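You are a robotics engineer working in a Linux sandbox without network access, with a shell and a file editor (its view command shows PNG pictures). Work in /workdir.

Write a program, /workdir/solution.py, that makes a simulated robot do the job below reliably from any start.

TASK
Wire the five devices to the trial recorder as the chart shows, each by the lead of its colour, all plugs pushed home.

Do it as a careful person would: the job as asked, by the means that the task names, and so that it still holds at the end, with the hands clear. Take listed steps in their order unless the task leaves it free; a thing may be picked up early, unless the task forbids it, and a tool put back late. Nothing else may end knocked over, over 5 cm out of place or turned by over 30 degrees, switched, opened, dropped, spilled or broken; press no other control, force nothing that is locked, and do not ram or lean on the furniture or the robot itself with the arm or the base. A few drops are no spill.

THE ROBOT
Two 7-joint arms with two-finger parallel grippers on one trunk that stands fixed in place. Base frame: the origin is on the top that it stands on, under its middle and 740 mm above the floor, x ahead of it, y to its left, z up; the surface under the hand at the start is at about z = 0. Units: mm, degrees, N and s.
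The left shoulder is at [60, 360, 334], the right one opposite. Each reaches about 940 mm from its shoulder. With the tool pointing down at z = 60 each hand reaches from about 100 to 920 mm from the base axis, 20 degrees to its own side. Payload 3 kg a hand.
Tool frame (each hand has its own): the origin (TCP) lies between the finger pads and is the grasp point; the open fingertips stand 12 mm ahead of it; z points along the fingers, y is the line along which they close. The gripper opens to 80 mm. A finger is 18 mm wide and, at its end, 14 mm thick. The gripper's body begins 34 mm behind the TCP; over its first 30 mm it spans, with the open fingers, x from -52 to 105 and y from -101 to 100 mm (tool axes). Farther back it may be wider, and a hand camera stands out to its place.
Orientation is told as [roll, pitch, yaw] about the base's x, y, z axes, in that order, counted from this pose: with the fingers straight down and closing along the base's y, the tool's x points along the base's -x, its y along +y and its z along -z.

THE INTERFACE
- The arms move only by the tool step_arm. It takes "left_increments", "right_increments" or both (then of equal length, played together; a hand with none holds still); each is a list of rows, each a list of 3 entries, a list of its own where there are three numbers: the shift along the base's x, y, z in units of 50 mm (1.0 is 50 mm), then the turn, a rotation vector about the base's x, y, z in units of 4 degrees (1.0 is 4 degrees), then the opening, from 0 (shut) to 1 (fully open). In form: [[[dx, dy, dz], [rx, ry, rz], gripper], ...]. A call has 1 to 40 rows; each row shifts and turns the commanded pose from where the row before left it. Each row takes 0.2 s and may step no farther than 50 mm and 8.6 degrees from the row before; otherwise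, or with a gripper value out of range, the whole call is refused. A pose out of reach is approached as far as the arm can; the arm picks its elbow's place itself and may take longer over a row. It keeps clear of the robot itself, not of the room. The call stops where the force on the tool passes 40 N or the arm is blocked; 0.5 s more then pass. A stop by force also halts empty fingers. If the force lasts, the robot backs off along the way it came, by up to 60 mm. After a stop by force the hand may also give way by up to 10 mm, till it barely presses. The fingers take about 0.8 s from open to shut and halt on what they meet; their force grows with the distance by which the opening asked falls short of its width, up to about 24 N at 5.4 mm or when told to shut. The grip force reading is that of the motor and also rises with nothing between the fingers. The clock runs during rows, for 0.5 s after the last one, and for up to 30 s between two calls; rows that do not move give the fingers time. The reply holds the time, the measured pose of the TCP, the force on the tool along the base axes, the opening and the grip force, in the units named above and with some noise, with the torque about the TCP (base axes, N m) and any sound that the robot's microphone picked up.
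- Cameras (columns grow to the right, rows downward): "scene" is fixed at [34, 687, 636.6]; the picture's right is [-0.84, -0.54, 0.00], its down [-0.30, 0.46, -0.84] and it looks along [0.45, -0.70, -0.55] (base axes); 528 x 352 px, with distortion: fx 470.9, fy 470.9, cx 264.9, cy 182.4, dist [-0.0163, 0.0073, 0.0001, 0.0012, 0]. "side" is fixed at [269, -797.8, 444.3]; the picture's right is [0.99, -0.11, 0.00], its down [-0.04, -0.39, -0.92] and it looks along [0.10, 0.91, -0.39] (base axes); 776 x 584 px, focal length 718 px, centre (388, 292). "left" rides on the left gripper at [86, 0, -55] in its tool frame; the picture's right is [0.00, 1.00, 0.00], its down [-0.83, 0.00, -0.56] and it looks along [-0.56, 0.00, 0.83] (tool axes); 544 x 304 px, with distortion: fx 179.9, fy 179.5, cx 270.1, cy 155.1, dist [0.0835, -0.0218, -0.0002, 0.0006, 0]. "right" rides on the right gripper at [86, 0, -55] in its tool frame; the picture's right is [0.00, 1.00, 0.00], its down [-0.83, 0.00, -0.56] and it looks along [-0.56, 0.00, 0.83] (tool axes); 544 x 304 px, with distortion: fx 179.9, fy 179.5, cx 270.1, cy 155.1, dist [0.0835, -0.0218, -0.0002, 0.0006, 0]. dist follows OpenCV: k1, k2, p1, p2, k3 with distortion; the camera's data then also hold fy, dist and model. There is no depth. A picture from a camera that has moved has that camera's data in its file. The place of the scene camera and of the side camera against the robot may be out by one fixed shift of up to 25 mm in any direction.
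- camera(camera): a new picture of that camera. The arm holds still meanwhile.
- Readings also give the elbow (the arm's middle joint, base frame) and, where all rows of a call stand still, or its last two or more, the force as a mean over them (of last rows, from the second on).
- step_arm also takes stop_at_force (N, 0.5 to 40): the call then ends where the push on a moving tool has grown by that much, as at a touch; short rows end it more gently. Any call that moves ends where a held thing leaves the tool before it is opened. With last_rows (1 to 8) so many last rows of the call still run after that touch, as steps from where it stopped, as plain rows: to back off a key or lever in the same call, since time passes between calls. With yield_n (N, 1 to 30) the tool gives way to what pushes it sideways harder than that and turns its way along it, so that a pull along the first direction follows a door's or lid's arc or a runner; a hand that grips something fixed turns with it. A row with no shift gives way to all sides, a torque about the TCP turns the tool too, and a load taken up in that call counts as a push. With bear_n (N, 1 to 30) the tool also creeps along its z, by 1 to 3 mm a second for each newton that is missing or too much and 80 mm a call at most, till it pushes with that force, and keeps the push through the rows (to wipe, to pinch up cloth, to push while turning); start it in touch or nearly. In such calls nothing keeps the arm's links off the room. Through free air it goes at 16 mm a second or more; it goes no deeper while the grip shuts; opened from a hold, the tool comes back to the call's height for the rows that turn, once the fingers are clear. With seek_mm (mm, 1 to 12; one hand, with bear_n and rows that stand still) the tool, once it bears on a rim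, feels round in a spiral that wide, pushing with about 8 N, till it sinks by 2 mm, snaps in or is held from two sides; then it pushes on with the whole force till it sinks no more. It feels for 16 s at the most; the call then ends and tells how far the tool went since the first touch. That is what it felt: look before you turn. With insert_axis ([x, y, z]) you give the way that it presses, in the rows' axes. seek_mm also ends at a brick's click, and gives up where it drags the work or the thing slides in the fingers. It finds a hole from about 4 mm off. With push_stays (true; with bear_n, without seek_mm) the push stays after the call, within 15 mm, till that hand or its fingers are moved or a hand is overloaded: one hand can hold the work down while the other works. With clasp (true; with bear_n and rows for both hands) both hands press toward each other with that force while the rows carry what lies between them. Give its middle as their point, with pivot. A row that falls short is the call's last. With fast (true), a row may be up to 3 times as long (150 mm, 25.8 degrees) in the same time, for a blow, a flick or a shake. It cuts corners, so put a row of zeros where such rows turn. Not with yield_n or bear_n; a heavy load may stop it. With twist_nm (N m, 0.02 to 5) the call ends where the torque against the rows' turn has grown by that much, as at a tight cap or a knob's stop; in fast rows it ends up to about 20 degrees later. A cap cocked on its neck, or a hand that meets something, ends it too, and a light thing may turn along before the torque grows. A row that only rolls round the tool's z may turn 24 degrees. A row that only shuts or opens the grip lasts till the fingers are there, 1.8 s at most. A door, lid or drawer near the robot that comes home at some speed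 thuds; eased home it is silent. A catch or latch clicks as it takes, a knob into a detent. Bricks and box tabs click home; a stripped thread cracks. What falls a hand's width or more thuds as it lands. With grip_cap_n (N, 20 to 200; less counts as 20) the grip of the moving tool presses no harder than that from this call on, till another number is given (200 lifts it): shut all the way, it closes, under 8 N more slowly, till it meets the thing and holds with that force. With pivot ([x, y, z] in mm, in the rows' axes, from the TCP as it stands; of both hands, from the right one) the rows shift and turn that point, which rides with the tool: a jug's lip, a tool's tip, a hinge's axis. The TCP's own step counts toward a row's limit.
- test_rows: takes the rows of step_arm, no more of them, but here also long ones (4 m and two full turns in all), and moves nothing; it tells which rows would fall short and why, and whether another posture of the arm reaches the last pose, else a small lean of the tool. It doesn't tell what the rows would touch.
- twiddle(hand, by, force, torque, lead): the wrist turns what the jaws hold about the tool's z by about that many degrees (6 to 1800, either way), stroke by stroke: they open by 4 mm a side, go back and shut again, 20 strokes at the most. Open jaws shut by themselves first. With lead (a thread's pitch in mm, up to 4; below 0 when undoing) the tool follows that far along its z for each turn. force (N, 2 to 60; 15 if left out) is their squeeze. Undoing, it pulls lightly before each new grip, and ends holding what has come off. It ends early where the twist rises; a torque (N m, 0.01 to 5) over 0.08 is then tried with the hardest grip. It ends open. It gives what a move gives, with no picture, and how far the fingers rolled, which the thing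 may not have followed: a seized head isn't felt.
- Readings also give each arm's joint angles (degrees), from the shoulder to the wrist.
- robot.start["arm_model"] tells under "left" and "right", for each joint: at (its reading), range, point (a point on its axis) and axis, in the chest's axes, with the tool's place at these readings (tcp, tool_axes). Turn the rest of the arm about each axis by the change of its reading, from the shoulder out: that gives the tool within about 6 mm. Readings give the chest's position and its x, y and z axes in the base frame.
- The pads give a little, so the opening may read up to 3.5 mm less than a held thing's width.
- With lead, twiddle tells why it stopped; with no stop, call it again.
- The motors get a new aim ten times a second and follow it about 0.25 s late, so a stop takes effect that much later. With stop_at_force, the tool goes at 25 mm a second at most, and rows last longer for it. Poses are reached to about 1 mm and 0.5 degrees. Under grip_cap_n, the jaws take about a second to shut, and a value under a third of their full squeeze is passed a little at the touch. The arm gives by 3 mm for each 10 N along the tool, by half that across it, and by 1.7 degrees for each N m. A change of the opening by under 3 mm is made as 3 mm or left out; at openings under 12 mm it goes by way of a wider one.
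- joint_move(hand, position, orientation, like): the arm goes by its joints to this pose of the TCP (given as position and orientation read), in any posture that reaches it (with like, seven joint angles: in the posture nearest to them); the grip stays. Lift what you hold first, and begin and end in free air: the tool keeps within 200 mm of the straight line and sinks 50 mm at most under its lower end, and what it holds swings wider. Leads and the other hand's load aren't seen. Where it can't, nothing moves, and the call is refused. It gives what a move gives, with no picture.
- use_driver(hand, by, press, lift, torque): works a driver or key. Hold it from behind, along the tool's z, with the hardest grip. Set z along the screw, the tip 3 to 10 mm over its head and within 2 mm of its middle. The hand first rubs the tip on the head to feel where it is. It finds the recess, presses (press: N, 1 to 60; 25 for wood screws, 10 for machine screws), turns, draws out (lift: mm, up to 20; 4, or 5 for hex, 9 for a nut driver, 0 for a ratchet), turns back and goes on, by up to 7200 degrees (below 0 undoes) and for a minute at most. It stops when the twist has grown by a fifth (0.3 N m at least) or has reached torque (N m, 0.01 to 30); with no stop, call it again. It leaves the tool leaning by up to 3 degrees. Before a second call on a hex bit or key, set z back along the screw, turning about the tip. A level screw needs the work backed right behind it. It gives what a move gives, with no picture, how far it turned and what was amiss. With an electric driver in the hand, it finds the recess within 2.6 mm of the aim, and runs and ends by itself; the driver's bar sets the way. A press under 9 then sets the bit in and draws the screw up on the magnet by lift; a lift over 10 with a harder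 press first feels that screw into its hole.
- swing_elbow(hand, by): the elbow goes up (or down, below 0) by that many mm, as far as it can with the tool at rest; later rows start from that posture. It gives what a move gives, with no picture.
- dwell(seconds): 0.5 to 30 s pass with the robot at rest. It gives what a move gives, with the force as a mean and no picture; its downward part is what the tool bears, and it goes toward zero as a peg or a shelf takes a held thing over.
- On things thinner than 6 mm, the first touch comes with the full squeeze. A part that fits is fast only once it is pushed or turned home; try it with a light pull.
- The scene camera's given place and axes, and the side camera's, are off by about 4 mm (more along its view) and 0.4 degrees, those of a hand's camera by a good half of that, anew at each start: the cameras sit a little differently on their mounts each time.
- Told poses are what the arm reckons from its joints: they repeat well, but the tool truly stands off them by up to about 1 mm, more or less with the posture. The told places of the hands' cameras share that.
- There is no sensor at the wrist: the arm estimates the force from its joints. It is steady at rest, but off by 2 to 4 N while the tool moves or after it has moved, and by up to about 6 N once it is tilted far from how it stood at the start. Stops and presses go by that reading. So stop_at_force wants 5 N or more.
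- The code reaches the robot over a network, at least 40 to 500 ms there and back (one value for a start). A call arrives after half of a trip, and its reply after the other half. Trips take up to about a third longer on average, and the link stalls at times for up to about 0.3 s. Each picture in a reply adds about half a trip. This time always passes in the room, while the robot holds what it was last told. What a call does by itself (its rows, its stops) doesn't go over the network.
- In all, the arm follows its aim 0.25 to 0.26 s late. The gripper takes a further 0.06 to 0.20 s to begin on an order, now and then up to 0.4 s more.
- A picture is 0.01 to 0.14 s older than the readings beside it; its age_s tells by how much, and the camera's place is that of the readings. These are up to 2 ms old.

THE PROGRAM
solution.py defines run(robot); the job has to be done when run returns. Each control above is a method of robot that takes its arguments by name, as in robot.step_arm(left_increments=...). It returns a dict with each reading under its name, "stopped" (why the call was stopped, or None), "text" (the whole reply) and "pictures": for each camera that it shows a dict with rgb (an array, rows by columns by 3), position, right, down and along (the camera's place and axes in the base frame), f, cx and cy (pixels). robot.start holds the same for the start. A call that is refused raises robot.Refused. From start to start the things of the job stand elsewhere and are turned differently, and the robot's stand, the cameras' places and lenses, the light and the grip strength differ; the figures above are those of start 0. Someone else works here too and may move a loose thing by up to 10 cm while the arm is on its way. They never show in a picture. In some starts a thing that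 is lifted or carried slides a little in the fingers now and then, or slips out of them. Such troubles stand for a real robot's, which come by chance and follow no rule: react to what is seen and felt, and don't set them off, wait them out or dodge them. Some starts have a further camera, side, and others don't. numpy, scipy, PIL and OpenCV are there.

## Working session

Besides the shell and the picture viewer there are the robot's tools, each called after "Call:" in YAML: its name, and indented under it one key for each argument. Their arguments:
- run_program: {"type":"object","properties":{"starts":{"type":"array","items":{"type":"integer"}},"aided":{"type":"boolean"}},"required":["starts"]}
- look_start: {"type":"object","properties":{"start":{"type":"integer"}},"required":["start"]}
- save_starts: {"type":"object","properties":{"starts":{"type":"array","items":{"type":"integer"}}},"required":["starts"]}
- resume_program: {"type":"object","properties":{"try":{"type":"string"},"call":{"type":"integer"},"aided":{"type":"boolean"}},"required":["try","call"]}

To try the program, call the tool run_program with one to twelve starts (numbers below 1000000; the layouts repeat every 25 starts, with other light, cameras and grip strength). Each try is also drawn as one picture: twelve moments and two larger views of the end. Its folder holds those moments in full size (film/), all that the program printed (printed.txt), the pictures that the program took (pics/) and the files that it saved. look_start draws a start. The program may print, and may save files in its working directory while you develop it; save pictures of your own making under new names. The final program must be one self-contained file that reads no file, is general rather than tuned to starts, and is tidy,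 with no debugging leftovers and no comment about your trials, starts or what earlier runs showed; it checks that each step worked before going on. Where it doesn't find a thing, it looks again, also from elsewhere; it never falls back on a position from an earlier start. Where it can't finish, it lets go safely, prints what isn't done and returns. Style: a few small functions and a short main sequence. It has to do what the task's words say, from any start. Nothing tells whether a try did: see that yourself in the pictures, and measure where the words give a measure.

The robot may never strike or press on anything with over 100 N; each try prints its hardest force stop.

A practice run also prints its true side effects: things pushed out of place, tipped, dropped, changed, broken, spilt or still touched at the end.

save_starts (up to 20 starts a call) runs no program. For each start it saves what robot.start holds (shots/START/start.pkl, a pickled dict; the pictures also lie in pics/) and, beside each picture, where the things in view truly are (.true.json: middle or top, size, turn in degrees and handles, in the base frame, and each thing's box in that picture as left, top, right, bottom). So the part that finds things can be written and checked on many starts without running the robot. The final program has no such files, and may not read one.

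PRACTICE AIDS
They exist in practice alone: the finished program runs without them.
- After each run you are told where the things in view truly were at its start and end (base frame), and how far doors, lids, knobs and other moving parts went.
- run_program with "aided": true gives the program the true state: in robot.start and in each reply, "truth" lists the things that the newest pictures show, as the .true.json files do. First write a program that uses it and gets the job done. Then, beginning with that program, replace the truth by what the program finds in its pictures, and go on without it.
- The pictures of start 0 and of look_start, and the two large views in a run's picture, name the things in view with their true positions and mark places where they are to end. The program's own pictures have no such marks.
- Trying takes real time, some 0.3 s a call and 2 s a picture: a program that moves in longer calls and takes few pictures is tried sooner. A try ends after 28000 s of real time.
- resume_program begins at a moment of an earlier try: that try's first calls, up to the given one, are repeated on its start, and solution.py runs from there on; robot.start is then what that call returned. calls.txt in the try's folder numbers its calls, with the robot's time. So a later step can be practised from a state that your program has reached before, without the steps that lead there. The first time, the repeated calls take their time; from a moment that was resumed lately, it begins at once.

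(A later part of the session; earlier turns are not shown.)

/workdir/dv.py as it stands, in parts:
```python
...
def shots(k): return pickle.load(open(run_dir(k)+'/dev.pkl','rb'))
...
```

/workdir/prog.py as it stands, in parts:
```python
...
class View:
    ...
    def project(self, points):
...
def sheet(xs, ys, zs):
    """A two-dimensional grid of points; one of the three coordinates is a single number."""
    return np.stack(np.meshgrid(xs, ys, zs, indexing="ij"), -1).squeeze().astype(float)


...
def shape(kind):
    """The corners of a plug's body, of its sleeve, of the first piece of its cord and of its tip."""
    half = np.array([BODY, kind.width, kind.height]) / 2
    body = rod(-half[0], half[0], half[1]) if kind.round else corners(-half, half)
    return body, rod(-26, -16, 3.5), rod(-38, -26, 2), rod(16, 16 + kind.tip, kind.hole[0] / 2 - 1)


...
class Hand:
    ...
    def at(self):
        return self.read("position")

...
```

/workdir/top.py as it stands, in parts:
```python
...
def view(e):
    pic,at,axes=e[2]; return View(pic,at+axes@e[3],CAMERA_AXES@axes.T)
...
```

```bash
cd /workdir && cat p1.py; cat dev.py; cat mk.sh mkres.sh top.py dv.py t7.py sm.py
```

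```text
"""Wires the five devices to the trial recorder, each by the lead of its colour.

Both hand cameras are calibrated on the finger pads and then find the row of sockets.  After
that the program repeats: look over the table, choose the plug that is easiest to take, and
either plug it in or first lay it where it can be taken properly.  Units are mm and degrees.
"""
from collections import namedtuple
from contextlib import suppress
from functools import cached_property
from itertools import combinations, permutations, product, takewhile

import cv2
import numpy as np
from scipy.ndimage import map_coordinates
from scipy.optimize import least_squares
from scipy.spatial import ConvexHull
from scipy.spatial.transform import Rotation
from scipy.special import expit

# ---------------------------------------------------------------- the equipment

Kind = namedtuple("Kind", "width height tip round hole")
JACK = Kind(15.0, 15.0, 30.0, True, (7.5, 7.5))
SQUARE = Kind(17.0, 14.0, 13.0, False, (13.0, 10.5))
FLAT = Kind(21.0, 12.0, 9.0, False, (15.0, 6.0))
BODY, CORD = 32.0, 4.0      # the length of a plug's body, the thickness of a cord
KIND = {"green": JACK, "blue": SQUARE, "orange": SQUARE, "red": JACK, "black": FLAT}
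# A colour's range of hue, and the saturation of a pixel that it half covers.
HUE = {"green": (50, 182, 0.27), "blue": (182, 260, 0.34), "orange": (11, 40, 0.38), "red": (-25, 11, 0.35)}
CHART = {"MIC": "green", "CAM": "blue", "HEAT": "orange", "STOP": "red", "SCREEN": "black"}

# A socket: its place along the row from the recorder's middle, and how far the hand has to
# lean back and how far back it has to hold the plug to stay clear of what stands above.
Socket = namedtuple("Socket", "unit label along lean hold")
SOCKETS = [Socket("device", "MIC", 355, 10, 16), Socket("device", "CAM", 270, 22, 26),
           Socket("device", "HEAT", 185, 16, 26), Socket("recorder", "HEAT", 96, 4, 16),
           Socket("recorder", "MIC", 48, 4, 16), Socket("recorder", "CAM", 0, 4, 16),
           Socket("recorder", "SCREEN", -48, 4, 16), Socket("recorder", "STOP", -96, 4, 16),
           Socket("device", "STOP", -195, 16, 21), Socket("device", "SCREEN", -310, 10, 16)]
SOCKET_HEIGHT = 34.8
# Cases, lenses, posts, button and monitor, as boxes (low corner, high corner) along the row.
FITTINGS = np.array([[[0, -347, -9], [90, 392, 63]], [[0, 248, 110], [90, 292, 158]],
                     [[14, 160, 0], [90, 380, 202]], [[14, -220, 0], [90, -170, 95]],
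                     [[28, -392, 0], [90, -228, 178]], [[115, -330, 0], [330, 330, 350]]], float)

# ---------------------------------------------------------------- the hand

DOWN = np.diag([-1.0, 1.0, -1.0])
UP = np.array([0.0, 0.0, 1.0])
CAMERA_AT = np.array([86.0, 0.0, -55.0])
CAMERA_AXES = np.array([[0, 1, 0], [-0.8272, 0, -0.5619], [-0.5619, 0, 0.8272]])
FINGER_ROW = 196        # the fingers show in the picture from this row on
PAD_OUTLINE = np.array([[6.6, 41, 10.6], [6.6, 50.8, 10.6], [6.6, 50.8, -3.8],
                        [-13.2, 50.8, -3.8], [-13.2, 41, -3.8]])
STILL = (np.zeros(3), np.zeros(3))
SHORT_HOLD = 70        # held by its cord this near, a plug can still be carried
ALL_CLEAR = 270        # from this height on the hand can swing without meeting the equipment
GENTLY = {"stop_at_force": 10}
# Where each hand goes to look over the table: ahead, to its own side, up, and its lean.
OUTLOOKS = [(410, 190, 280, -20), (390, 130, 180, -5), (400, 340, 180, -5)]
PARKED = (380, 560, 300, -20)       # far enough out for the other hand to reach across

Plug = namedtuple("Plug", "colour at yaw fit view")      # at: the middle of its body
# A grasp is direct if the plug can go into its socket as it is held; else it is only laid elsewhere.
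# back: the shift that first draws it out from under other cords.
Grasp = namedtuple("Grasp", "cost hand plug pose skew lean hold width opening back socket direct")


def heading(yaw):
    return np.array([np.cos(np.radians(yaw)), np.sin(np.radians(yaw)), 0.0])


def turned(yaw):
    return np.array([heading(yaw), heading(yaw + 90), UP])


def bearing(direction):
    return np.degrees(np.arctan2(direction[1], direction[0]))


def wrap(angle):
    return (angle + 180) % 360 - 180


def attitude(yaw=0.0, lean=0.0):
    """Tool axes with the camera behind the fingers and the fingers leaning ahead."""
    return Rotation.from_euler("ZY", [yaw, -lean], degrees=True).as_matrix() @ DOWN


class Pose(namedtuple("Pose", "at axes")):
    @property
    def yaw(self):
        return bearing(np.cross(self.axes[:, 1], UP))

    def moved(self, by):
        return Pose(self.at + by, self.axes)


# ---------------------------------------------------------------- seeing

class View:
    """A hand camera's picture together with the place that it was taken from."""

    def __init__(self, picture, position, axes):
        self.picture, self.rgb, self.at, self.axes = picture, picture["rgb"], position, axes

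    @cached_property
    def masks(self):
        return colour_masks(self)

    def project(self, points):
        c = self.picture
        k1, k2, p1, p2, _ = c["dist"]
        q = (np.asarray(points, float) - self.at) @ self.axes.T
        depth = np.maximum(q[..., 2], np.hypot(q[..., 0], q[..., 1]) / 1.75)
        x, y = q[..., 0] / depth, q[..., 1] / depth
        r2 = x * x + y * y
        gain = 1 + k1 * r2 + k2 * r2 * r2
        u = x * gain + 2 * p1 * x * y + p2 * (r2 + 2 * x * x)
        v = y * gain + 2 * p2 * x * y + p1 * (r2 + 2 * y * y)
        return np.stack([c["f"] * u + c["cx"], c["fy"] * v + c["cy"]], -1)

    def sample(self, image, points):
        """The image's values at a sheet of points in space; zero outside the picture."""
        uv = self.project(points).astype(np.float32)
        return cv2.remap(image, uv[..., 0], uv[..., 1], cv2.INTER_LINEAR)

    def cover(self, solids, grow=0):
        """The pixels that these convex solids cover."""
        mask = np.zeros(self.rgb.shape[:2], np.uint8)
        for corners in solids:
            cv2.fillConvexPoly(mask, cv2.convexHull(self.project(corners).round().astype(np.int32)), 1)
        return cv2.dilate(mask, np.ones((2 * grow + 1,) * 2, np.uint8)) > 0


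def sheet(xs, ys, zs):
    """A two-dimensional grid of points; one of the three coordinates is a single number."""
    return np.stack(np.meshgrid(xs, ys, zs, indexing="ij"), -1).squeeze().astype(float)


TABLE = sheet(np.arange(150, 600, 2.0), np.arange(-560, 560, 2.0), 0)


def corners(low, high):
    return np.array(list(product(*zip(low, high))), float)


def camera_offset(pictures):
    """Where the camera truly sits on the hand, from the outline of the open pads."""
    greys = [cv2.GaussianBlur(p["rgb"].max(2).astype(np.float32), (0, 0), 0.8) for p in pictures]
    grey = np.max([g / np.median(g[170:260, 140:400]) for g in greys], 0)
    steps = np.linspace(0.2, 0.8, 7)[:, None]
    points = np.concatenate([a + steps * (b - a) for a, b in zip(PAD_OUTLINE, PAD_OUTLINE[1:])])
    tangents = np.repeat(np.diff(PAD_OUTLINE, axis=0), len(steps), 0)
    points, tangents = np.r_[points, points * [1, -1, 1]], np.r_[tangents, tangents * [-1, 1, -1]]

    def outline(offset):
        view = View(pictures[0], CAMERA_AT + offset, CAMERA_AXES)
        uv = view.project(points)
        d = view.project(points + 0.01 * tangents) - uv
        return uv, np.c_[d[:, 1], -d[:, 0]] / np.linalg.norm(d, axis=1, keepdims=True)

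    def contrast(uv, normal, half):
        outer, inner = (map_coordinates(grey, (uv + s * normal).T[::-1], order=1) for s in (half, -half))
        return (np.minimum(outer, 0.9) - inner).T

    tries = np.array(list(product(range(-6, 7), range(-6, 7), range(-14, 15, 2)))) @ CAMERA_AXES
    offset = max(tries, key=lambda t: contrast(*outline(t), 2.5).sum())
    for reach in (3, 2, 2):
        uv, normal = outline(offset)
        near = uv[:, None] + np.arange(-reach, reach, 0.1)[:, None] * normal[:, None]
        edge = near[np.arange(len(uv)), contrast(near, normal[:, None], 1.0).argmax(1)]
        offset = least_squares(lambda t: ((outline(t)[0] - edge) * normal).sum(1), offset,
                               loss="soft_l1", f_scale=0.3).x
    return offset


def match_hole(view, place, kind):
    """The middle of the socket's hole near this place, and how well its shape matches."""
    step, (width, height) = 0.25, kind.hole
    ys, zs = np.arange(-20, 20, step), np.arange(-16, 16, step)
    patch = view.sample(view.rgb, place + sheet(0, ys, zs)).mean(2).astype(np.float32)
    a, b = np.meshgrid(*(np.arange(-s / 2 - 3.5, s / 2 + 3.6, step) for s in kind.hole), indexing="ij")
    rim = np.hypot(a, b) - width / 2 if kind.round else np.maximum(abs(a) - width / 2, abs(b) - height / 2)
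    match = cv2.matchTemplate(patch, np.tanh(rim).astype(np.float32), cv2.TM_CCOEFF_NORMED)
    i, j = np.unravel_index(match.argmax(), match.shape)
    ray = place + [0, ys[i] - a[0, 0], zs[j] - b[0, 0]] - view.at
    return view.at + ray * (SOCKET_HEIGHT - view.at[2]) / ray[2], match.max()


def find_row(views):
    """The foot of the recorder's middle socket, or None unless the sockets show as expected."""
    along = np.array([[0, s.along, SOCKET_HEIGHT] for s in SOCKETS])
    origins = sheet(np.arange(440, 600, 1.5), np.arange(-250, 250, 1.5), 0)
    places = origins[:, :, None] + along
    total = count = 0
    for view in views:
        grey = np.log(view.rgb.mean(2) + 10).astype(np.float32)
        spots = (cv2.GaussianBlur(grey, (0, 0), 7) - cv2.GaussianBlur(grey, (0, 0), 2)).clip(-1, 0.4)
        ahead = abs(places[..., 1] - view.at[1]) < 130
        total = total + ahead * map_coordinates(spots, view.project(places).T[::-1], order=1).T
        count = count + ahead
    score = (total / np.maximum(count, 1)).sum(-1)
    origin = origins[np.unravel_index(score.argmax(), score.shape)]
    found = []
    for socket, offset in zip(SOCKETS, along):
        view = min(views, key=lambda v: abs(v.at[1] - origin[1] - offset[1]))
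        place, match = match_hole(view, origin + offset, KIND[CHART[socket.label]])
        if match > 0.8:
            found.append(place - offset)
    return np.median(found, 0) if len(found) >= 8 else None


def colour_masks(view):
    """For each lead, how much each pixel has its colour (0 to 1)."""
    rgb = cv2.GaussianBlur(view.rgb.astype(np.float32), (0, 0), 0.6)
    table = rgb[:FINGER_ROW, 130:410].reshape(-1, 3)
    table = table[table.sum(1) >= np.median(table.sum(1))]
    hue, saturation, value = cv2.split(cv2.cvtColor(rgb / np.median(table, 0), cv2.COLOR_RGB2HSV))
    hue = np.where(hue > 300, hue - 360, hue)
    size = int(40 * view.picture["f"] / view.at[2]) | 1
    shade = value / cv2.blur(cv2.morphologyEx(value, cv2.MORPH_CLOSE, np.ones((size, size))), (size, size))
    masks = {colour: np.clip(saturation / half - 0.5, 0, 1) * (hue > low) * (hue <= high)
             for colour, (low, high, half) in HUE.items()}
    masks["black"] = np.clip((0.64 - shade) / 0.26, 0, 1) * np.clip((0.5 - saturation) / 0.15, 0, 1)
    return {colour: mask.astype(np.float32) for colour, mask in masks.items()}


def rod(start, end, radius):
    return np.array([[x, *(radius * heading(a)[:2])] for x in (start, end) for a in range(0, 360, 30)])


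def shape(kind):
    """The corners of a plug's body, of its sleeve, of the first piece of its cord and of its tip."""
    half = np.array([BODY, kind.width, kind.height]) / 2
    body = rod(-half[0], half[0], half[1]) if kind.round else corners(-half, half)
    return body, rod(-26, -16, 3.5), rod(-38, -26, 2), rod(16, 16 + kind.tip, kind.hole[0] / 2 - 1)


SHAPE = {colour: shape(kind) for colour, kind in KIND.items()}


def solids(colour, at, yaw):
    return [at + solid @ turned(yaw) for solid in SHAPE[colour]]


def comparison(view, visible, colour, near):
    """A function that draws a plug about here and gives it with the picture's own pixels."""
    window = view.cover([near + corners([-38, -38, -7], [38, 38, 7])]) & visible
    window &= sum(mask for other, mask in view.masks.items() if other not in (colour, "black")) < 0.5
    if window.sum() > 5000:
        window[::2] = window[:, ::2] = False
    pixels, seen = np.argwhere(window)[:, ::-1], view.masks[colour][window]

    def draw(at, yaw):
        hulls = [ConvexHull(view.project(solid)).equations for solid in solids(colour, at, yaw)[:3]]
        outside = np.min([(edges[:, :2] @ pixels.T + edges[:, 2:]).max(0) for edges in hulls], 0)
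        return expit(-outside / 0.6), seen

    return draw


def agreement(drawn, seen):
    return (drawn * np.minimum(drawn, seen)).sum() / ((drawn ** 2).sum() + 5)


def fit_plug(view, visible, colour, near):
    """The lying plug whose outline best explains the coloured patch near this place."""
    draw, height = comparison(view, visible, colour, near), KIND[colour].height / 2

    def residual(q):
        return np.r_[np.subtract(*draw([q[0], q[1], height], q[2])), 0.05 * (q[:2] - near[:2])]

    def doubt(result):
        """The misfit, doubled if the sleeve that tells the plug's back from its front is not in sight."""
        sleeve = np.r_[result.x[:2], 0] - np.array([[[22], [28], [34]]]) * heading(result.x[2])
        return result.cost * (2 - view.sample(visible.astype(np.float32), sleeve + height * UP).mean())

    yaw = min(range(-180, 180, 20), key=lambda a: (residual(np.r_[near[:2], a]) ** 2).sum())
    x, y, yaw = min((least_squares(residual, np.r_[near[:2], yaw + turn], x_scale=[1, 1, 4], ftol=1e-3, max_nfev=12)
                     for turn in (0, 90, 180, 270)), key=doubt).x
    at = np.array([x, y, height])
    return Plug(colour, at, wrap(yaw), agreement(*draw(at, yaw)), view)


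def find_plugs(view, visible, colour):
    """The loose plugs of this colour: patches on the table that are too thick to be cord."""
    level = TABLE + 7 * UP
    thick = cv2.blur(view.sample(view.masks[colour] * visible, level), (7, 7))
    thick[abs(level[..., 1] - view.at[1]) > 1.15 * view.at[2]] = 0
    plugs = []
    while thick.max() > 0.55 and len(plugs) < 4:
        near = level[np.unravel_index((thick + cv2.GaussianBlur(thick, (0, 0), 3)).argmax(), thick.shape)]
        plugs.append(fit_plug(view, visible, colour, near))
        explained = view.sample(view.cover(solids(*plugs[-1][:3]), 2).astype(np.uint8), level) > 0
        thick[explained | (np.linalg.norm(level - near, axis=2) < 12)] = 0
    return [plug for plug in plugs if plug.fit > 0.65]


def trace_cord(plug):
    """The points of the cord behind a plug that show, each with its heading toward the plug and
    its distance from the body's front.  Where other cords hide it, it is taken to run on beneath."""
    masks, turns = plug.view.masks, np.arange(-36, 37, 3)
    own, hiding = (cv2.GaussianBlur(mask, (0, 0), 0.8) for mask in (masks[plug.colour], sum(masks.values())))
    at, yaw, points, misses = plug.at - 28 * heading(plug.yaw), plug.yaw, [], 0
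    for distance in range(54, 230, 10):
        at = np.r_[at[:2], 3.5 if distance < 70 else CORD / 2]
        ahead = at - np.array([heading(yaw + turn) for turn in turns])[:, None] * np.arange(4, 19, 2)[:, None]
        seen, hidden = (plug.view.sample(mask, ahead).mean(1) for mask in (own, hiding))
        best = ((seen + 0.05 * hidden + 0.02) * (1 - (turns / 80) ** 2)).argmax()
        yaw += turns[best]
        at = at - 10 * heading(yaw)
        misses = 0 if seen[best] > 0.05 else misses + (1 if hidden[best] < 0.2 else 0.25)
        if misses > 2:
            break
        if not misses:
            points.append((at, yaw, distance))
    return points


# ---- development hooks
import pickle as _pk, time as _time
_LOG = open("dev.txt", "w"); _EV = []; _N = [0]
def _say(*a): print(*a, file=_LOG, flush=True)
def _f(v): return "(" + ",".join("%.1f" % x for x in v) + ")"
_B = []
def _crowd(g): return crowding(_B[0].clutter(g.plug), g.pose, g.opening)
def _g(g):
    if g is None: return "None"
    return "%s %s %s yaw%.0f fit%.2f skew%d lean%d hold%d op%.0f c%d cost%.0f -> %s" % (g.hand.side, g.plug.colour, _f(g.plug.at[:2]), g.plug.yaw, g.plug.fit, g.skew, g.lean, g.hold, g.opening, _crowd(g), g.cost, ("" if g.direct else "~") + (g.socket.unit[:3] + g.socket.label if g.socket else "aside"))
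def _wrap(name, after):
    f = globals()[name]
    def w(*a, **k):
        r = f(*a, **k); after(r, *a); return r
    globals()[name] = w
_play = Hand.play
def _p(self, steps, **o):
    ok = _play(self, steps, **o); r = self.reply; _N[0] += 1
    if not ok or "heard" in r or len(steps) == 3 and steps[0][0].any():
        _say("   .t%.0f" % r["t"], _f(self.at), "F", _f(self.read("ft_force")), "w", self.read("grip_width"), r.get("heard", ""), (r["stopped"] or "")[:70])
    return ok
Hand.play = _p
_shoot = Hand.shoot
def _s(self):
    r = _shoot(self); _EV.append(("shot", self.side, (r[0], *r[1]), self.camera)); return r
Hand.shoot = _s
def _sv(r, b, *a):
    if not r: return _say(" * NOSURVEY", *[_f(h.at) for h in a[0]])
    _B[:] = [b]
    _say("SURVEY pic%d t%.0f" % (len(_EV) - len(b.views), a[0][0].reply["t"]), "home", len(b.home), "filled", len(b.filled), " ".join("%s(%.0f,%.0f,%.0f)" % (p.colour[:3], *p.at[:2], p.yaw) for p in b.loose))
    _say("  out", *sorted(o for o in _OUT if "None" not in o)); _OUT.clear()
    if len(b.views) > 2: _say(" * views%d found%d" % (len(b.views), len(b.loose) + len(b.filled)))
    _ST.append((len(_EV) - len(b.views), b.row, [SOCKETS.index(s) for s in b.filled], [SOCKETS.index(s) for s in b.home]))
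_ST = []
_wrap("survey", _sv)
_wrap("look_for_row", lambda r, h: _say("ROW", r, [_f(CAMERA_AXES @ (x.camera - CAMERA_AT)) for x in h]))
_wrap("aim", lambda r, b, g: (_say(" plan", _g(g)), _say(" aim pic%d" % (len(_EV) - 1), _g(r)), r and r.back.any() and _say(" * back%d" % np.linalg.norm(r.back))))
_wrap("take", lambda r, b, g: _say(" take", r and r.direct, g.hand.read("grip_width")))
_wrap("plug_in", lambda r, b, g: _say(" plug_in", r, "seated at", _f(seated_pose(b, g, g.socket).at), "HOME" if g.socket in b.home else "NOT HOME"))
_wrap("lay", lambda r, b, g, s: _say(" LAY", _f(s)))
_wrap("press_home", lambda r, b, h, s: _say(" PRESS", s.unit, s.label, s in b.home))
_wrap("pull_out", lambda r, *a: _say(" * PULLOUT"))
_wrap("tip_over", lambda r, g, s: _say(" * TIP%d" % s))
_IH = []
_un = Hand.unfold
def _u(self, p):
    z, j = self.at[2], self.read("joint angles"); _un(self, p); k = self.read("joint angles")
    _say("   unfold", z, j.round(), k.round(), self.at.round())
    if z < 270 or np.linalg.norm(self.at - p.at) > 5 or abs(k[[2, 4]]).max() > 55: _say(" * UNFOLD%d" % z)
Hand.unfold = _u
_st = Bench.standing_out
def _sto(self, v, s):
    r = _st(self, v, s); _OUT.append("%s%s:%s" % (s.unit[0], s.label[:3], r)); return r
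Bench.standing_out = _sto
_OUT = []
_so = Hand.set_opening
def _o(self, o):
    _so(self, o)
    if o == 0: _say("   grip", _f(self.at), "w", self.read("grip_width"), "F", _f(self.read("ft_force")))
Hand.set_opening = _o
_rise = Hand.rise
def _r(self, *a):
    ok = _rise(self, *a); ok or _say(" * NORISE" + _f(self.at)); return ok
Hand.rise = _r
_run = run
def run(robot):
    t = _time.time()
    try: _run(robot)
    finally:
        _pk.dump((_EV, _ST, _IH), open("dev.pkl", "wb")); print("cycles", len(_ST), "calls", _N[0], "real %.0f" % (_time.time() - t))
#!/bin/bash
cd /workdir; cat p1.py p2.py p3.py > prog.py
if [ "$1" = final ]; then cp prog.py solution.py; else cat prog.py dev.py > solution.py; fi
python -c "import prog"
#!/bin/bash
# mkres.sh RUN CYCLES [extra.py]
cd /workdir; ./mk.sh; cat res.py >> solution.py; echo "CYC = $2" >> solution.py
python - $1 >> solution.py <<'PY'
import sys; from dv import shots
EV,ST=shots(sys.argv[1])[:2]; C={e[1]:e[3].tolist() for e in EV}
print("def look_for_row(hands):\n    for h in hands: h.camera = np.array(%r[h.side])\n    return np.array(%r)"%(C,ST[0][1].tolist()))
PY
[ -n "$3" ] && cat $3 >> solution.py; true
# orthographic top views of surveys: python top.py 013_start3:last 013_start9:40 ...
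from prog import *
import sys
from dv import shots
def view(e):
    pic,at,axes=e[2]; return View(pic,at+axes@e[3],CAMERA_AXES@axes.T)
def top(EV,k,row,S=1.0,x0=160,half=430):
    G=sheet(np.arange(row[0]+10,x0,-1/S),np.arange(row[1]+half+20,row[1]-half+20,-1/S),8)
    V=[view(e) for e in EV[k:k+2]]; V.sort(key=lambda v:-v.at[1])
    a,b=[v.sample(v.rgb,G) for v in V]; m=(G[...,1]>(V[0].at[1]+V[1].at[1])/2)[...,None]
    a=a*(170/np.median(a.reshape(-1,3),0)); b=b*(170/np.median(b.reshape(-1,3),0))
    return np.ascontiguousarray(np.where(m,a,b).clip(0,255).astype(np.uint8)[...,::-1])
if __name__=='__main__':
    ims=[]; args=sys.argv[1:]; cols=2; S=.9
    if args[0].isdigit(): cols=int(args.pop(0)); S={1:1.4,2:.9,3:.62,4:.5}[cols]
    for a in args:
        run,ks=a.split(':'); EV,ST=shots(run)[:2]
        sel=[s for s in ST] if ks=='all' else [ST[-1] if k=='last' else [s for s in ST if s[0]<=int(k)][-1] for k in ks.split(',')]
        for st in sel:
            im=top(EV,st[0],st[1],S,st[1][0]-340); cv2.putText(im,'%s:%d'%(run.split('start')[-1],st[0]),(4,im.shape[0]-6),0,.55,(0,0,255),2); ims.append(im)
    h=min(i.shape[0] for i in ims); w=min(i.shape[1] for i in ims); ims=[cv2.copyMakeBorder(i[:h,:w],1,1,1,1,0) for i in ims]
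    while len(ims)%cols: ims.append(0*ims[0])
    cv2.imwrite('v/a.png',np.vstack([np.hstack(ims[i:i+cols]) for i in range(0,len(ims),cols)]))
import sys,pickle,glob,cv2,numpy as np
from mont import mont
def run_dir(k): return sorted(glob.glob('runs/'+k+'*' if '_' not in k else 'runs/'+k))[-1]
def shots(k): return pickle.load(open(run_dir(k)+'/dev.pkl','rb'))
if __name__=='__main__':
    EV,ST=shots(sys.argv[1])[:2]; sel=eval(sys.argv[2]); sc=float(sys.argv[3]) if len(sys.argv)>3 else 1.5; cols=int(sys.argv[4]) if len(sys.argv)>4 else 3
    mont([EV[i][2][0]['rgb'][:235,92:452][::-1,::-1,::-1] for i in sel],'v/a.png',cols,sc,list(sel))
# first choices + evacuations on stored first surveys
from rp import *
import glob
for a in sys.argv[1:]:
    run,k=a.split(':'); b,V,EV=state(run,int(k)); t=time.time(); g=choose(b,hands); t=time.time()-t
    print(a,'%.1fs'%t,g_(g),[c[:3] for c in b.order], free_spot(b,hands,g)[:2] if g and not g.direct and g.width!=CORD else '')
import sys,re,glob
def summary(d,skip_ok=True):
    out=[];cur=None
    for l in open(d+'/dev.txt'):
        l=l.rstrip()
        if l.startswith('ROW'): continue
        if l.startswith('SURVEY'):
            m=l.split(); cur=['p%s h%s/%s'%(m[1][3:],m[4],m[6])]; out.append(cur); continue
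        if cur is None: continue
        if l.startswith(' plan'): plan=l.split()
        elif l.startswith(' aim'):
            m=l.split()
            if m[2]=='None': cur.append('AIMFAIL '+' '.join([plan[1][0],plan[2][:3],re.sub(r'\.\d','',plan[3]),plan[4],plan[8]]))
            else: cur.append(' '.join([m[2][0],m[3][:3],re.sub(r'\.\d','',m[4]),m[5].replace('yaw','y'),m[7].replace('skew','s'),m[8].replace('lean','l'),m[9].replace('hold','h'),m[11],m[-1]]))
        elif l.startswith('   grip'): cur.append('w'+l.split()[3])
        elif l.startswith(' take'):
            if l.split()[1]=='None': cur.append('NOTAKE')
        elif l.startswith(' plug_in'): cur.append('ok' if l.endswith(') HOME') else 'NOSNAP' if 'True' in l else 'NOTIN')
        elif l.startswith(' LAY'): cur.append('lay'+re.sub(r'\.\d|,0.0','',l.split()[1]))
        elif l.startswith(' PRESS'): cur.append('P'+l.split()[1][0]+l.split()[2][:3]+('' if 'True' in l else 'FALSE'))
        elif l.startswith(' *'): cur.append(l.strip()[2:])
        elif l.startswith('   .t'):
            if 'pop' in l: cur.append('POP')
            if 'snap' in l and 'plan' not in cur[-1] and len(cur)<40 and (len(cur)==1 or cur[-1][0] in 'P!') and not any(c[0]=='w' for c in cur): cur.append('SNAP')
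            if 'thud' in l: cur.append('THUD')
            if 'stopped' in l and 'sank' not in l and not (9<=float(l.split(' w ')[1].split()[0])<=11): cur.append('!'+l.split('): ')[-1][4:9].replace(' ','_')+re.sub(r'\.\d','',l.split()[1]))
    return out
if __name__=='__main__':
  for a in sys.argv[1:]:
    for d in sorted(glob.glob('runs/'+a),key=lambda d:int(re.findall(r'\d+',d)[-1])):
        print('==',d); n=0; line=''
        for c in summary(d):
            w=c[1].split() if len(c)>1 else []
            plain=len(w)==9 and all(re.match(r'w\d|ok$|lay',x) for x in c[2:]) and len(c)==4 and int(w[6][1:])<30
            if plain: line+=' '+(w[-1] if c[-1]=='ok' else '%s:%s%s>%s%s'%(c[0].split()[0],w[1],w[2],c[-1][3:],'' if 'aside' in w[-1] else '~'))+('*' if int(w[-2][1:])>150 else ''); continue
            if line: print('  ok:'+line); line=''
            print(' '.join(c))
        if line: print('  ok:'+line)
```

```bash
cd /workdir && python sm.py 039_start106 039_start118 | cut -c1-220; python top.py 039_start106:last 039_start118:80,last 039_start116:100
```

```text
== runs/039_start106
  ok: p8:ora(430,13)>(442,88) devCAM recCAM devHEAT
p20 h3/3 views4 found10 l ora (411,-30) y-26 s0 l10 h16 c0 recHEAT w16.2 ok
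p25 h4/4 views4 found10 l red (317,-209) y-10 s0 l10 h11 c103 ~aside w13.8 lay(414,-192)
p30 h4/4 views4 found10 r bla (362,-105) y23 s0 l10 h16 c0 recSCREEN w20.0 ok
p35 h5/5 views4 found10 r bla (415,-159) y-18 s-12 l10 h26 c746 devSCREEN w20.3 NOTIN lay(422,-120)
p40 h5/5 l bla (434,-119) y8 s0 l6 h154 c251 ~devSCREEN back130 w2.6 !force(210,9,42) NOTAKE
p42 h4/5 PrSCR
p44 h5/5 views4 found10 l red (271,-244) y-68 s0 l16 h26 c233 devSTOP w13.4 ok
p49 h6/6 views4 found10 r red (418,-99) y-18 s0 l10 h16 c0 recSTOP back32 w13.8 NOTIN lay(390,-128)
p54 h6/6 r bla (393,-68) y56 s0 l27 h16 c295 ~aside back23 w21.4 NOTAKE
p57 h6/6 r bla (396,-66) y56 s50 l6 h54 c0 ~aside !force(374,-98,23) NOTAKE
p60 h6/6 views4 found10 r red (389,-122) y2 s0 l10 h16 c17 recSTOP w13.4 ok
p65 h7/7 views4 found10 r bla (397,-66) y59 s0 l10 h16 c279 devSCREEN w20.3 POP !force(477,-306,47) !force(478,-310,51) ok
p70 h7/7 views4 found10 r gre (314,58) y-12 s0 l6 h54 c8 ~devMIC back83 w2.4 lay(234,84)
p75 h7/7 l bla (435,-240) y-6 s-50 l6 h94 c60 ~recSCREEN back99 w3.4 !force(349,-268,16) NOTAKE
p79 h6/7 views4 found10 PdSCR
  ok: recMIC devMIC
p89 h9/9 views4 found10 PdMIC PdCAM PdHEA PrHEA PrMIC PrCAM PrSTO PdSTO PdSCR
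p93 h9/9 views4 found10
== runs/039_start118
  ok: p8:red(399,-257)>(454,-236) recSCREEN p14:bla(453,-194)>(422,-160)~ devSCREEN p20:gre(402,201)>(410,220) p23:gre(400,152)>(406,148)
p26 h1/2 PdSCR
  ok: devHEAT recHEAT
p34 h4/4 r gre (411,221) y3 s0 l6 h64 c87 ~aside back47 w2.3 lay(326,228)
  ok: recCAM devCAM recMIC
p46 h7/7 r gre (376,206) y20 s-25 l6 h154 c0 ~devMIC back130 w2.9 NOTAKE
p48 h7/7 l gre (276,118) y74 s-12 l10 h26 c28 devMIC back29 w13.5 ok
  ok: devSTOP
p54 h9/9 l red (462,-307) y-30 s25 l6 h164 c61 ~recSTOP back130 w3.4 !force(350,-203,15) NOTAKE
p56 h9/9 l red (460,-306) y-39 s0 l6 h164 c132 ~recSTOP back130 w4.2 !force(351,-199,16) NOTAKE
p58 h9/9 l red (451,-305) y-43 s0 l6 h154 c17 ~recSTOP back130 w4.2 !force(357,-199,14) NOTAKE
p60 h9/9 r red (447,-304) y-46 s0 l6 h154 c0 ~recSTOP back130 w3.9 !force(358,-195,15) NOTAKE
p62 h9/9 r red (445,-302) y-47 s0 l6 h134 c145 ~recSTOP back130 w3.9 !force(379,-199,18) NOTAKE
p65 h9/9 r red (443,-301) y-52 s28 l10 h16 c600 recSTOP back44 w13.7 POP ok
p68 h9/9 r bla (458,-219) y-101 s0 l6 h194 c676 ~devSCREEN back130 w3.6 !force(433,-101,16) NOTAKE
p70 h9/9 r bla (450,-241) y-66 s50 l6 h144 c662 ~devSCREEN back95 w3.4 !force(434,-104,17) NOTAKE
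p72 h9/9 views4 found10 AIMFAIL r bla (408,-235) yaw-95 hold16
p78 h9/9 views4 found10 AIMFAIL r bla (408,-234) yaw-96 hold16
p85 h9/9 views4 found10 AIMFAIL r bla (408,-235) yaw-95 hold16
p92 h9/9 views4 found10 AIMFAIL r bla (408,-235) yaw-96 hold16
p99 h9/9 views4 found10 AIMFAIL r bla (408,-235) yaw-95 hold16
p106 h9/9 views4 found10 AIMFAIL r bla (408,-235) yaw-95 hold16
p113 h8/9 views4 found10 PrSTO
p117 h9/9 views4 found10 AIMFAIL r bla (408,-230) yaw-98 hold16
p123 h9/9 views4 found10 AIMFAIL r bla (408,-230) yaw-99 hold16
p129 h8/9 views4 found10 PrSCR
p133 h9/9 views4 found10 AIMFAIL r bla (408,-230) yaw-99 hold16
p139 h9/9 views4 found10 AIMFAIL r bla (408,-231) yaw-99 hold16
p145 h9/9 views4 found10 AIMFAIL r bla (408,-231) yaw-99 hold16
p151 h9/9 views4 found10 AIMFAIL r bla (408,-230) yaw-99 hold16
p157 h9/9 views4 found10 AIMFAIL l bla (408,-231) yaw-99 hold16
p163 h9/9 views4 found10 AIMFAIL l bla (408,-230) yaw-99 hold16
p169 h9/9 views4 found10 AIMFAIL r bla (408,-231) yaw-99 hold16
p175 h9/9 views4 found10 AIMFAIL r bla (408,-231) yaw-99 hold16
p181 h9/9 views4 found10 r bla (408,-230) y-99 s50 l6 h144 c600 ~devSCREEN back96 w3.2 !force(435,-97,17) NOTAKE
p185 h9/9 AIMFAIL r bla (393,-221) yaw90 hold16
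p188 h9/9 AIMFAIL r bla (393,-221) yaw91 hold16
p191 h9/9 AIMFAIL r bla (393,-221) yaw90 hold16
p194 h9/9 r bla (393,-220) y90 s0 l6 h54 c0 ~devSCREEN w0.0 NOTAKE
p197 h9/9 AIMFAIL r bla (393,-220) yaw89 hold16
p200 h9/9 AIMFAIL r bla (393,-220) yaw89 hold16
p203 h9/9 r bla (393,-221) y89 s0 l6 h54 c0 ~devSCREEN w0.0 NOTAKE
p206 h9/9 PdMIC PdCAM PdHEA PrHEA PrMIC PrCAM PrSCR PrSTO !held_(466,-194,38) !held_(465,-194,38) PdSTO
p208 h9/9 r bla (395,-221) y-116 s28 l16 h16 c0 devSCREEN w11.4 TIP-1 NOTAKE
p212 h9/9 r bla (387,-219) y-111 s12 l27 h26 c0 devSCREEN back23 w11.2 TIP1 NOTAKE
p215 h9/9 r bla (390,-224) y-115 s28 l22 h16 c409 devSCREEN back23 w11.4 TIP-1 NOTAKE
p218 h9/9 l bla (386,-235) y-95 s12 l27 h21 c0 devSCREEN w11.4 TIP1 NOTAKE
p221 h9/9 r bla (399,-233) y95 s-50 l6 h54 c275 ~devSCREEN w0.0 NOTAKE
p225 h9/9 r bla (400,-228) y-107 s28 l16 h16 c0 devSCREEN w22.5 NOTAKE
p228 h9/9 r bla (404,-218) y76 s0 l6 h54 c10 ~devSCREEN w3.6 lay(406,-228)
p232 h9/9 r bla (399,-223) y-171 s180 l6 h54 c106 ~devSCREEN w0.0 NOTAKE
p235 h9/9 AIMFAIL r bla (396,-221) yaw-168 hold16
p238 h9/9 AIMFAIL r bla (399,-220) yaw39 hold26
p242 h9/9 r bla (396,-220) y-168 s180 l6 h54 c94 ~devSCREEN w0.0 NOTAKE
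p245 h9/9 r bla (391,-217) y-172 s180 l6 h54 c19 ~devSCREEN w0.0 NOTAKE
p248 h9/9 r bla (387,-216) y-175 s180 l6 h54 c27 ~devSCREEN w0.0 NOTAKE
p251 h9/9 r bla (385,-203) y-135 s180 l10 h16 c600 ~devSCREEN w11.4 TIP1 NOTAKE
p255 h9/9 AIMFAIL r bla (372,-200) yaw-179 hold16
p258 h9/9 r bla (372,-200) y-179 s180 l6 h54 c175 ~devSCREEN w0.0 NOTAKE
p261 h9/9 AIMFAIL r bla (365,-195) yaw-169 hold16
p264 h9/9 AIMFAIL r bla (364,-195) yaw-168 hold16
p267 h9/9 r bla (367,-192) y-165 s180 l6 h54 c91 ~devSCREEN w2.3 lay(366,-196)
p270 h9/9 AIMFAIL l bla (345,-201) yaw-143 hold16
p273 h9/9 r bla (348,-197) y-141 s180 l6 h54 c0 ~devSCREEN w2.3 lay(418,-268)
p276 h9/9 views4 found10
```

View /workdir/v/a.png

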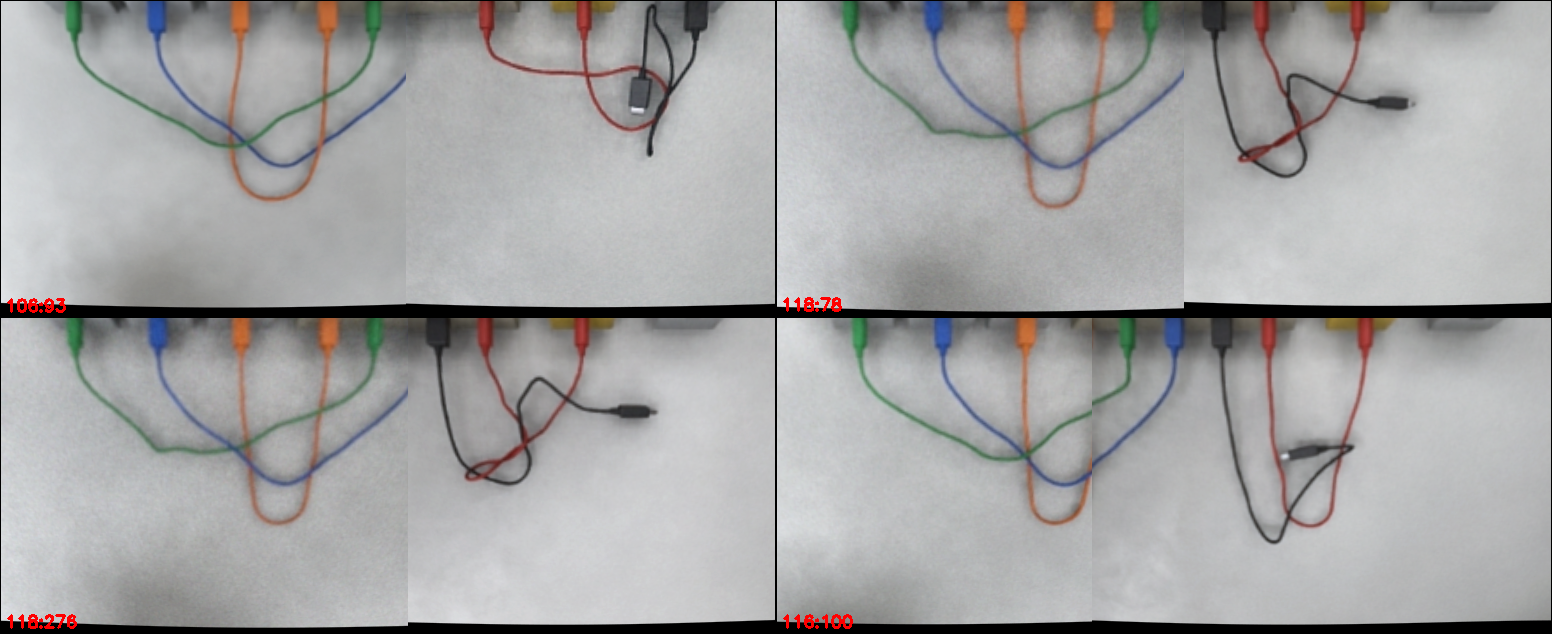

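```bash
cd /workdir && python top.py 3 039_start118:8,11,14,17,20,51,54,62,65,68,70,72 && cp v/a.png v/b.png && python top.py 3 039_start106:8,20,25,30,35,40,42,44,49,54,65,70
```

```text
(no output)
```

View /workdir/v/b.png

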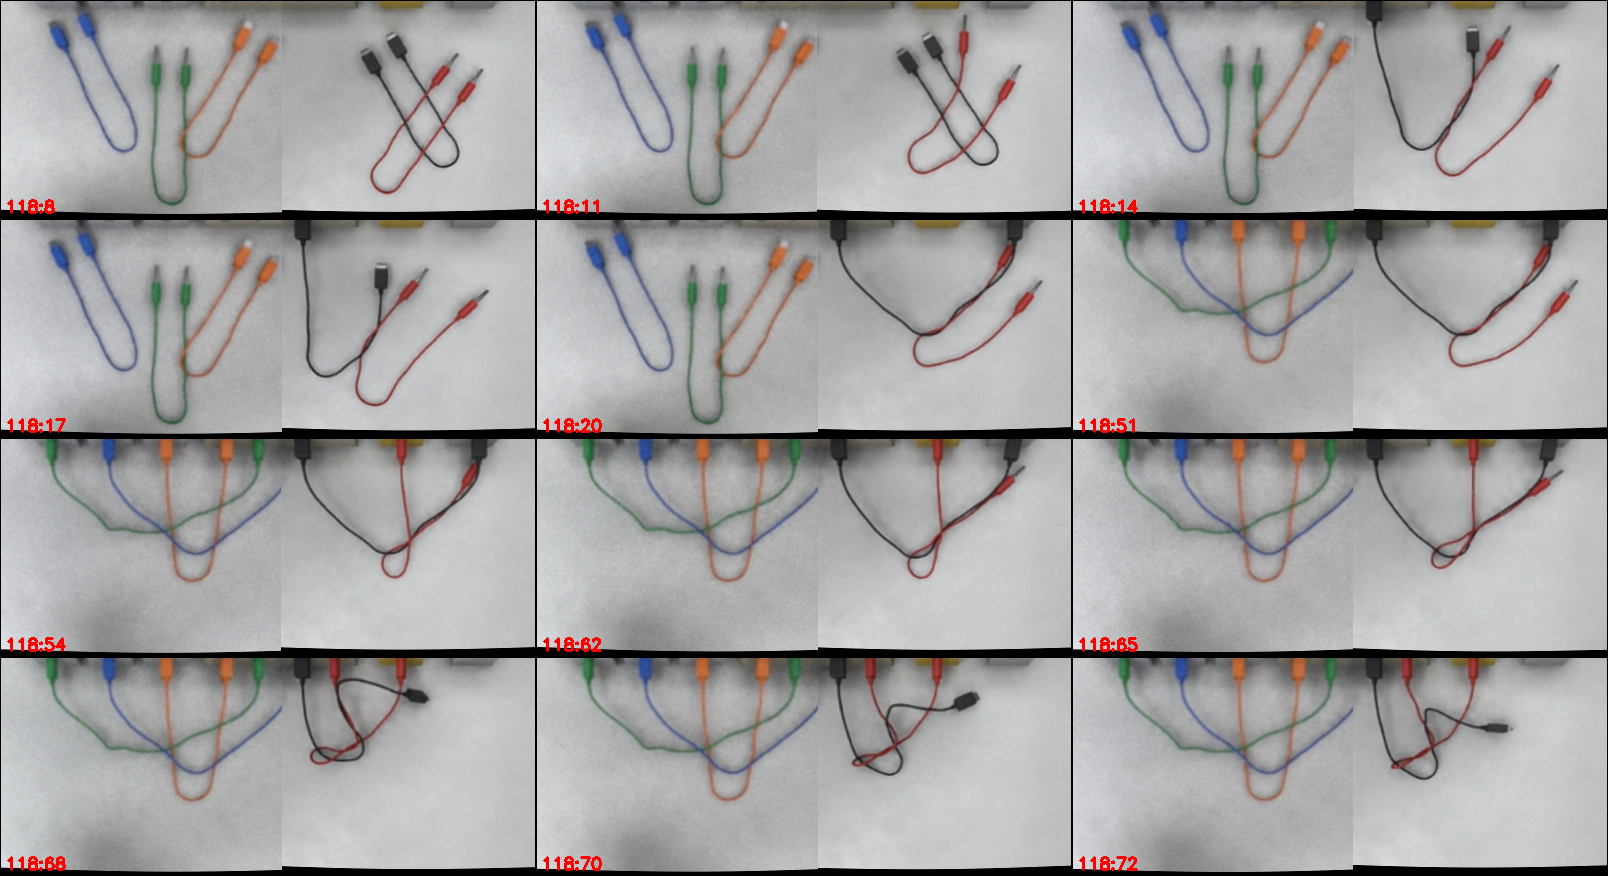

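View /workdir/v/a.png

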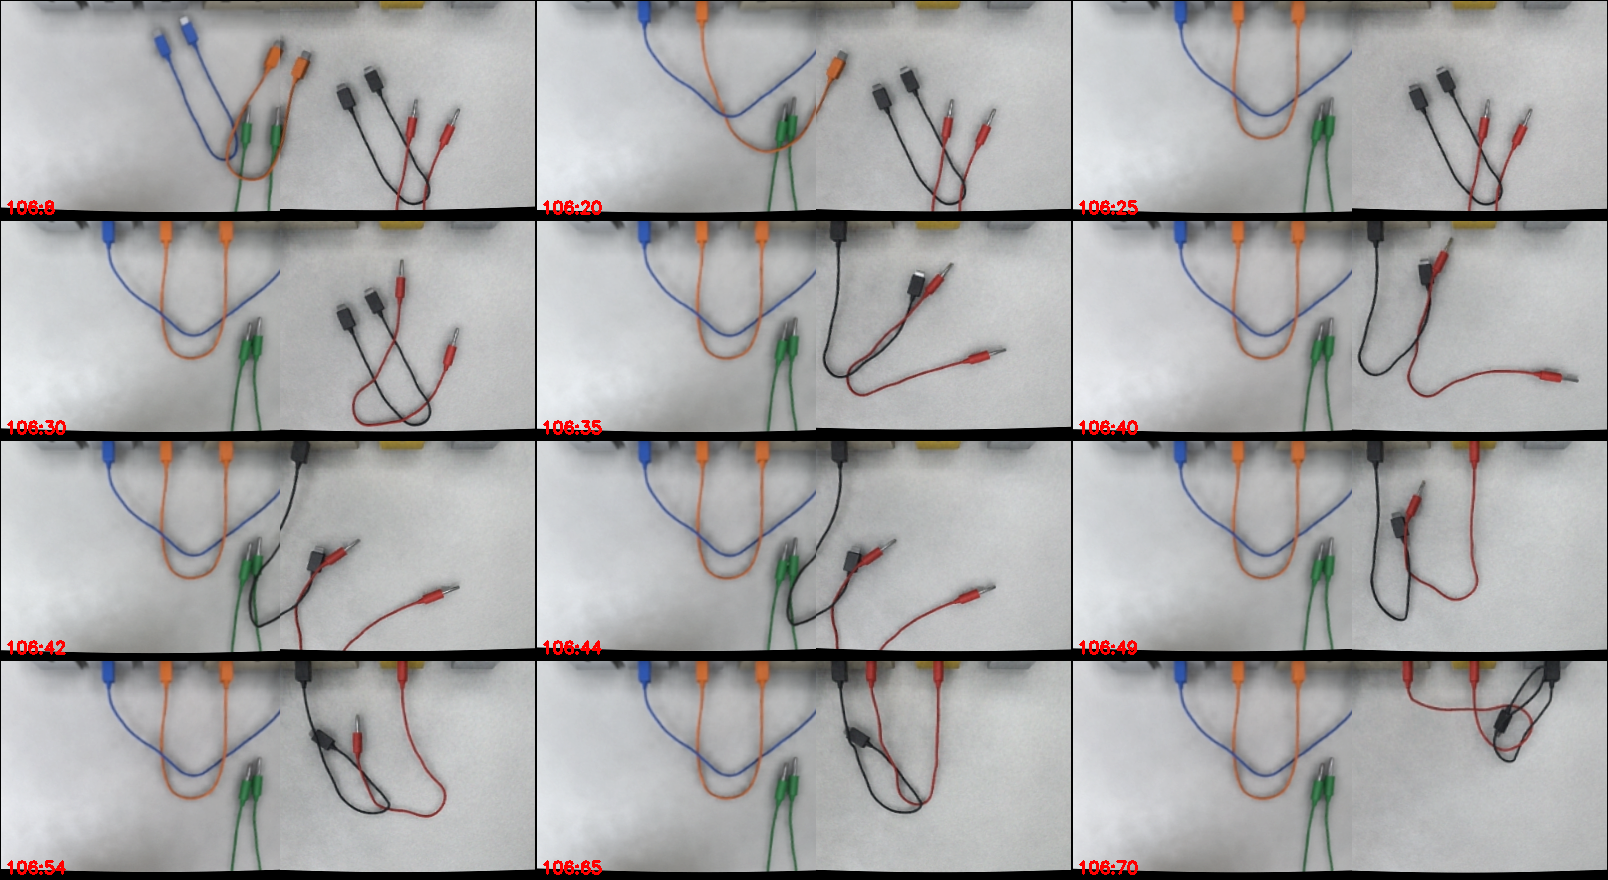

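```bash
cd /workdir && cat > z.py <<'E'
from top import *
# z.py x0 x1 y0 y1 run:k ...
x0,x1,y0,y1=map(float,sys.argv[1:5]); ims=[]
for a in sys.argv[5:]:
    run,ks=a.split(':'); EV,ST=shots(run)[:2]
    for k in ks.split(','):
        k=int(k); S=380/(y1-y0)
        G=sheet(np.arange(x1,x0,-1/S),np.arange(y1,y0,-1/S),4)
        v=min([view(e) for e in EV[k:k+2]],key=lambda v:abs(v.at[1]-(y0+y1)/2))
        uv=v.project(G).astype(np.float32); im=np.ascontiguousarray(cv2.remap(v.rgb,uv[...,0],uv[...,1],cv2.INTER_CUBIC)[...,::-1])
        cv2.putText(im,'%s:%d'%(run.split('start')[-1],k),(4,im.shape[0]-6),0,.55,(0,0,255),2); ims.append(im)
while len(ims)%4: ims.append(0*ims[0])
cv2.imwrite('v/a.png',np.vstack([np.hstack(ims[i:i+4]) for i in range(0,len(ims),4)]))
E
python z.py 170 510 -340 -20 039_start118:8,11,14,17 039_start106:25,30,35,40
```

```text
(no output)
```

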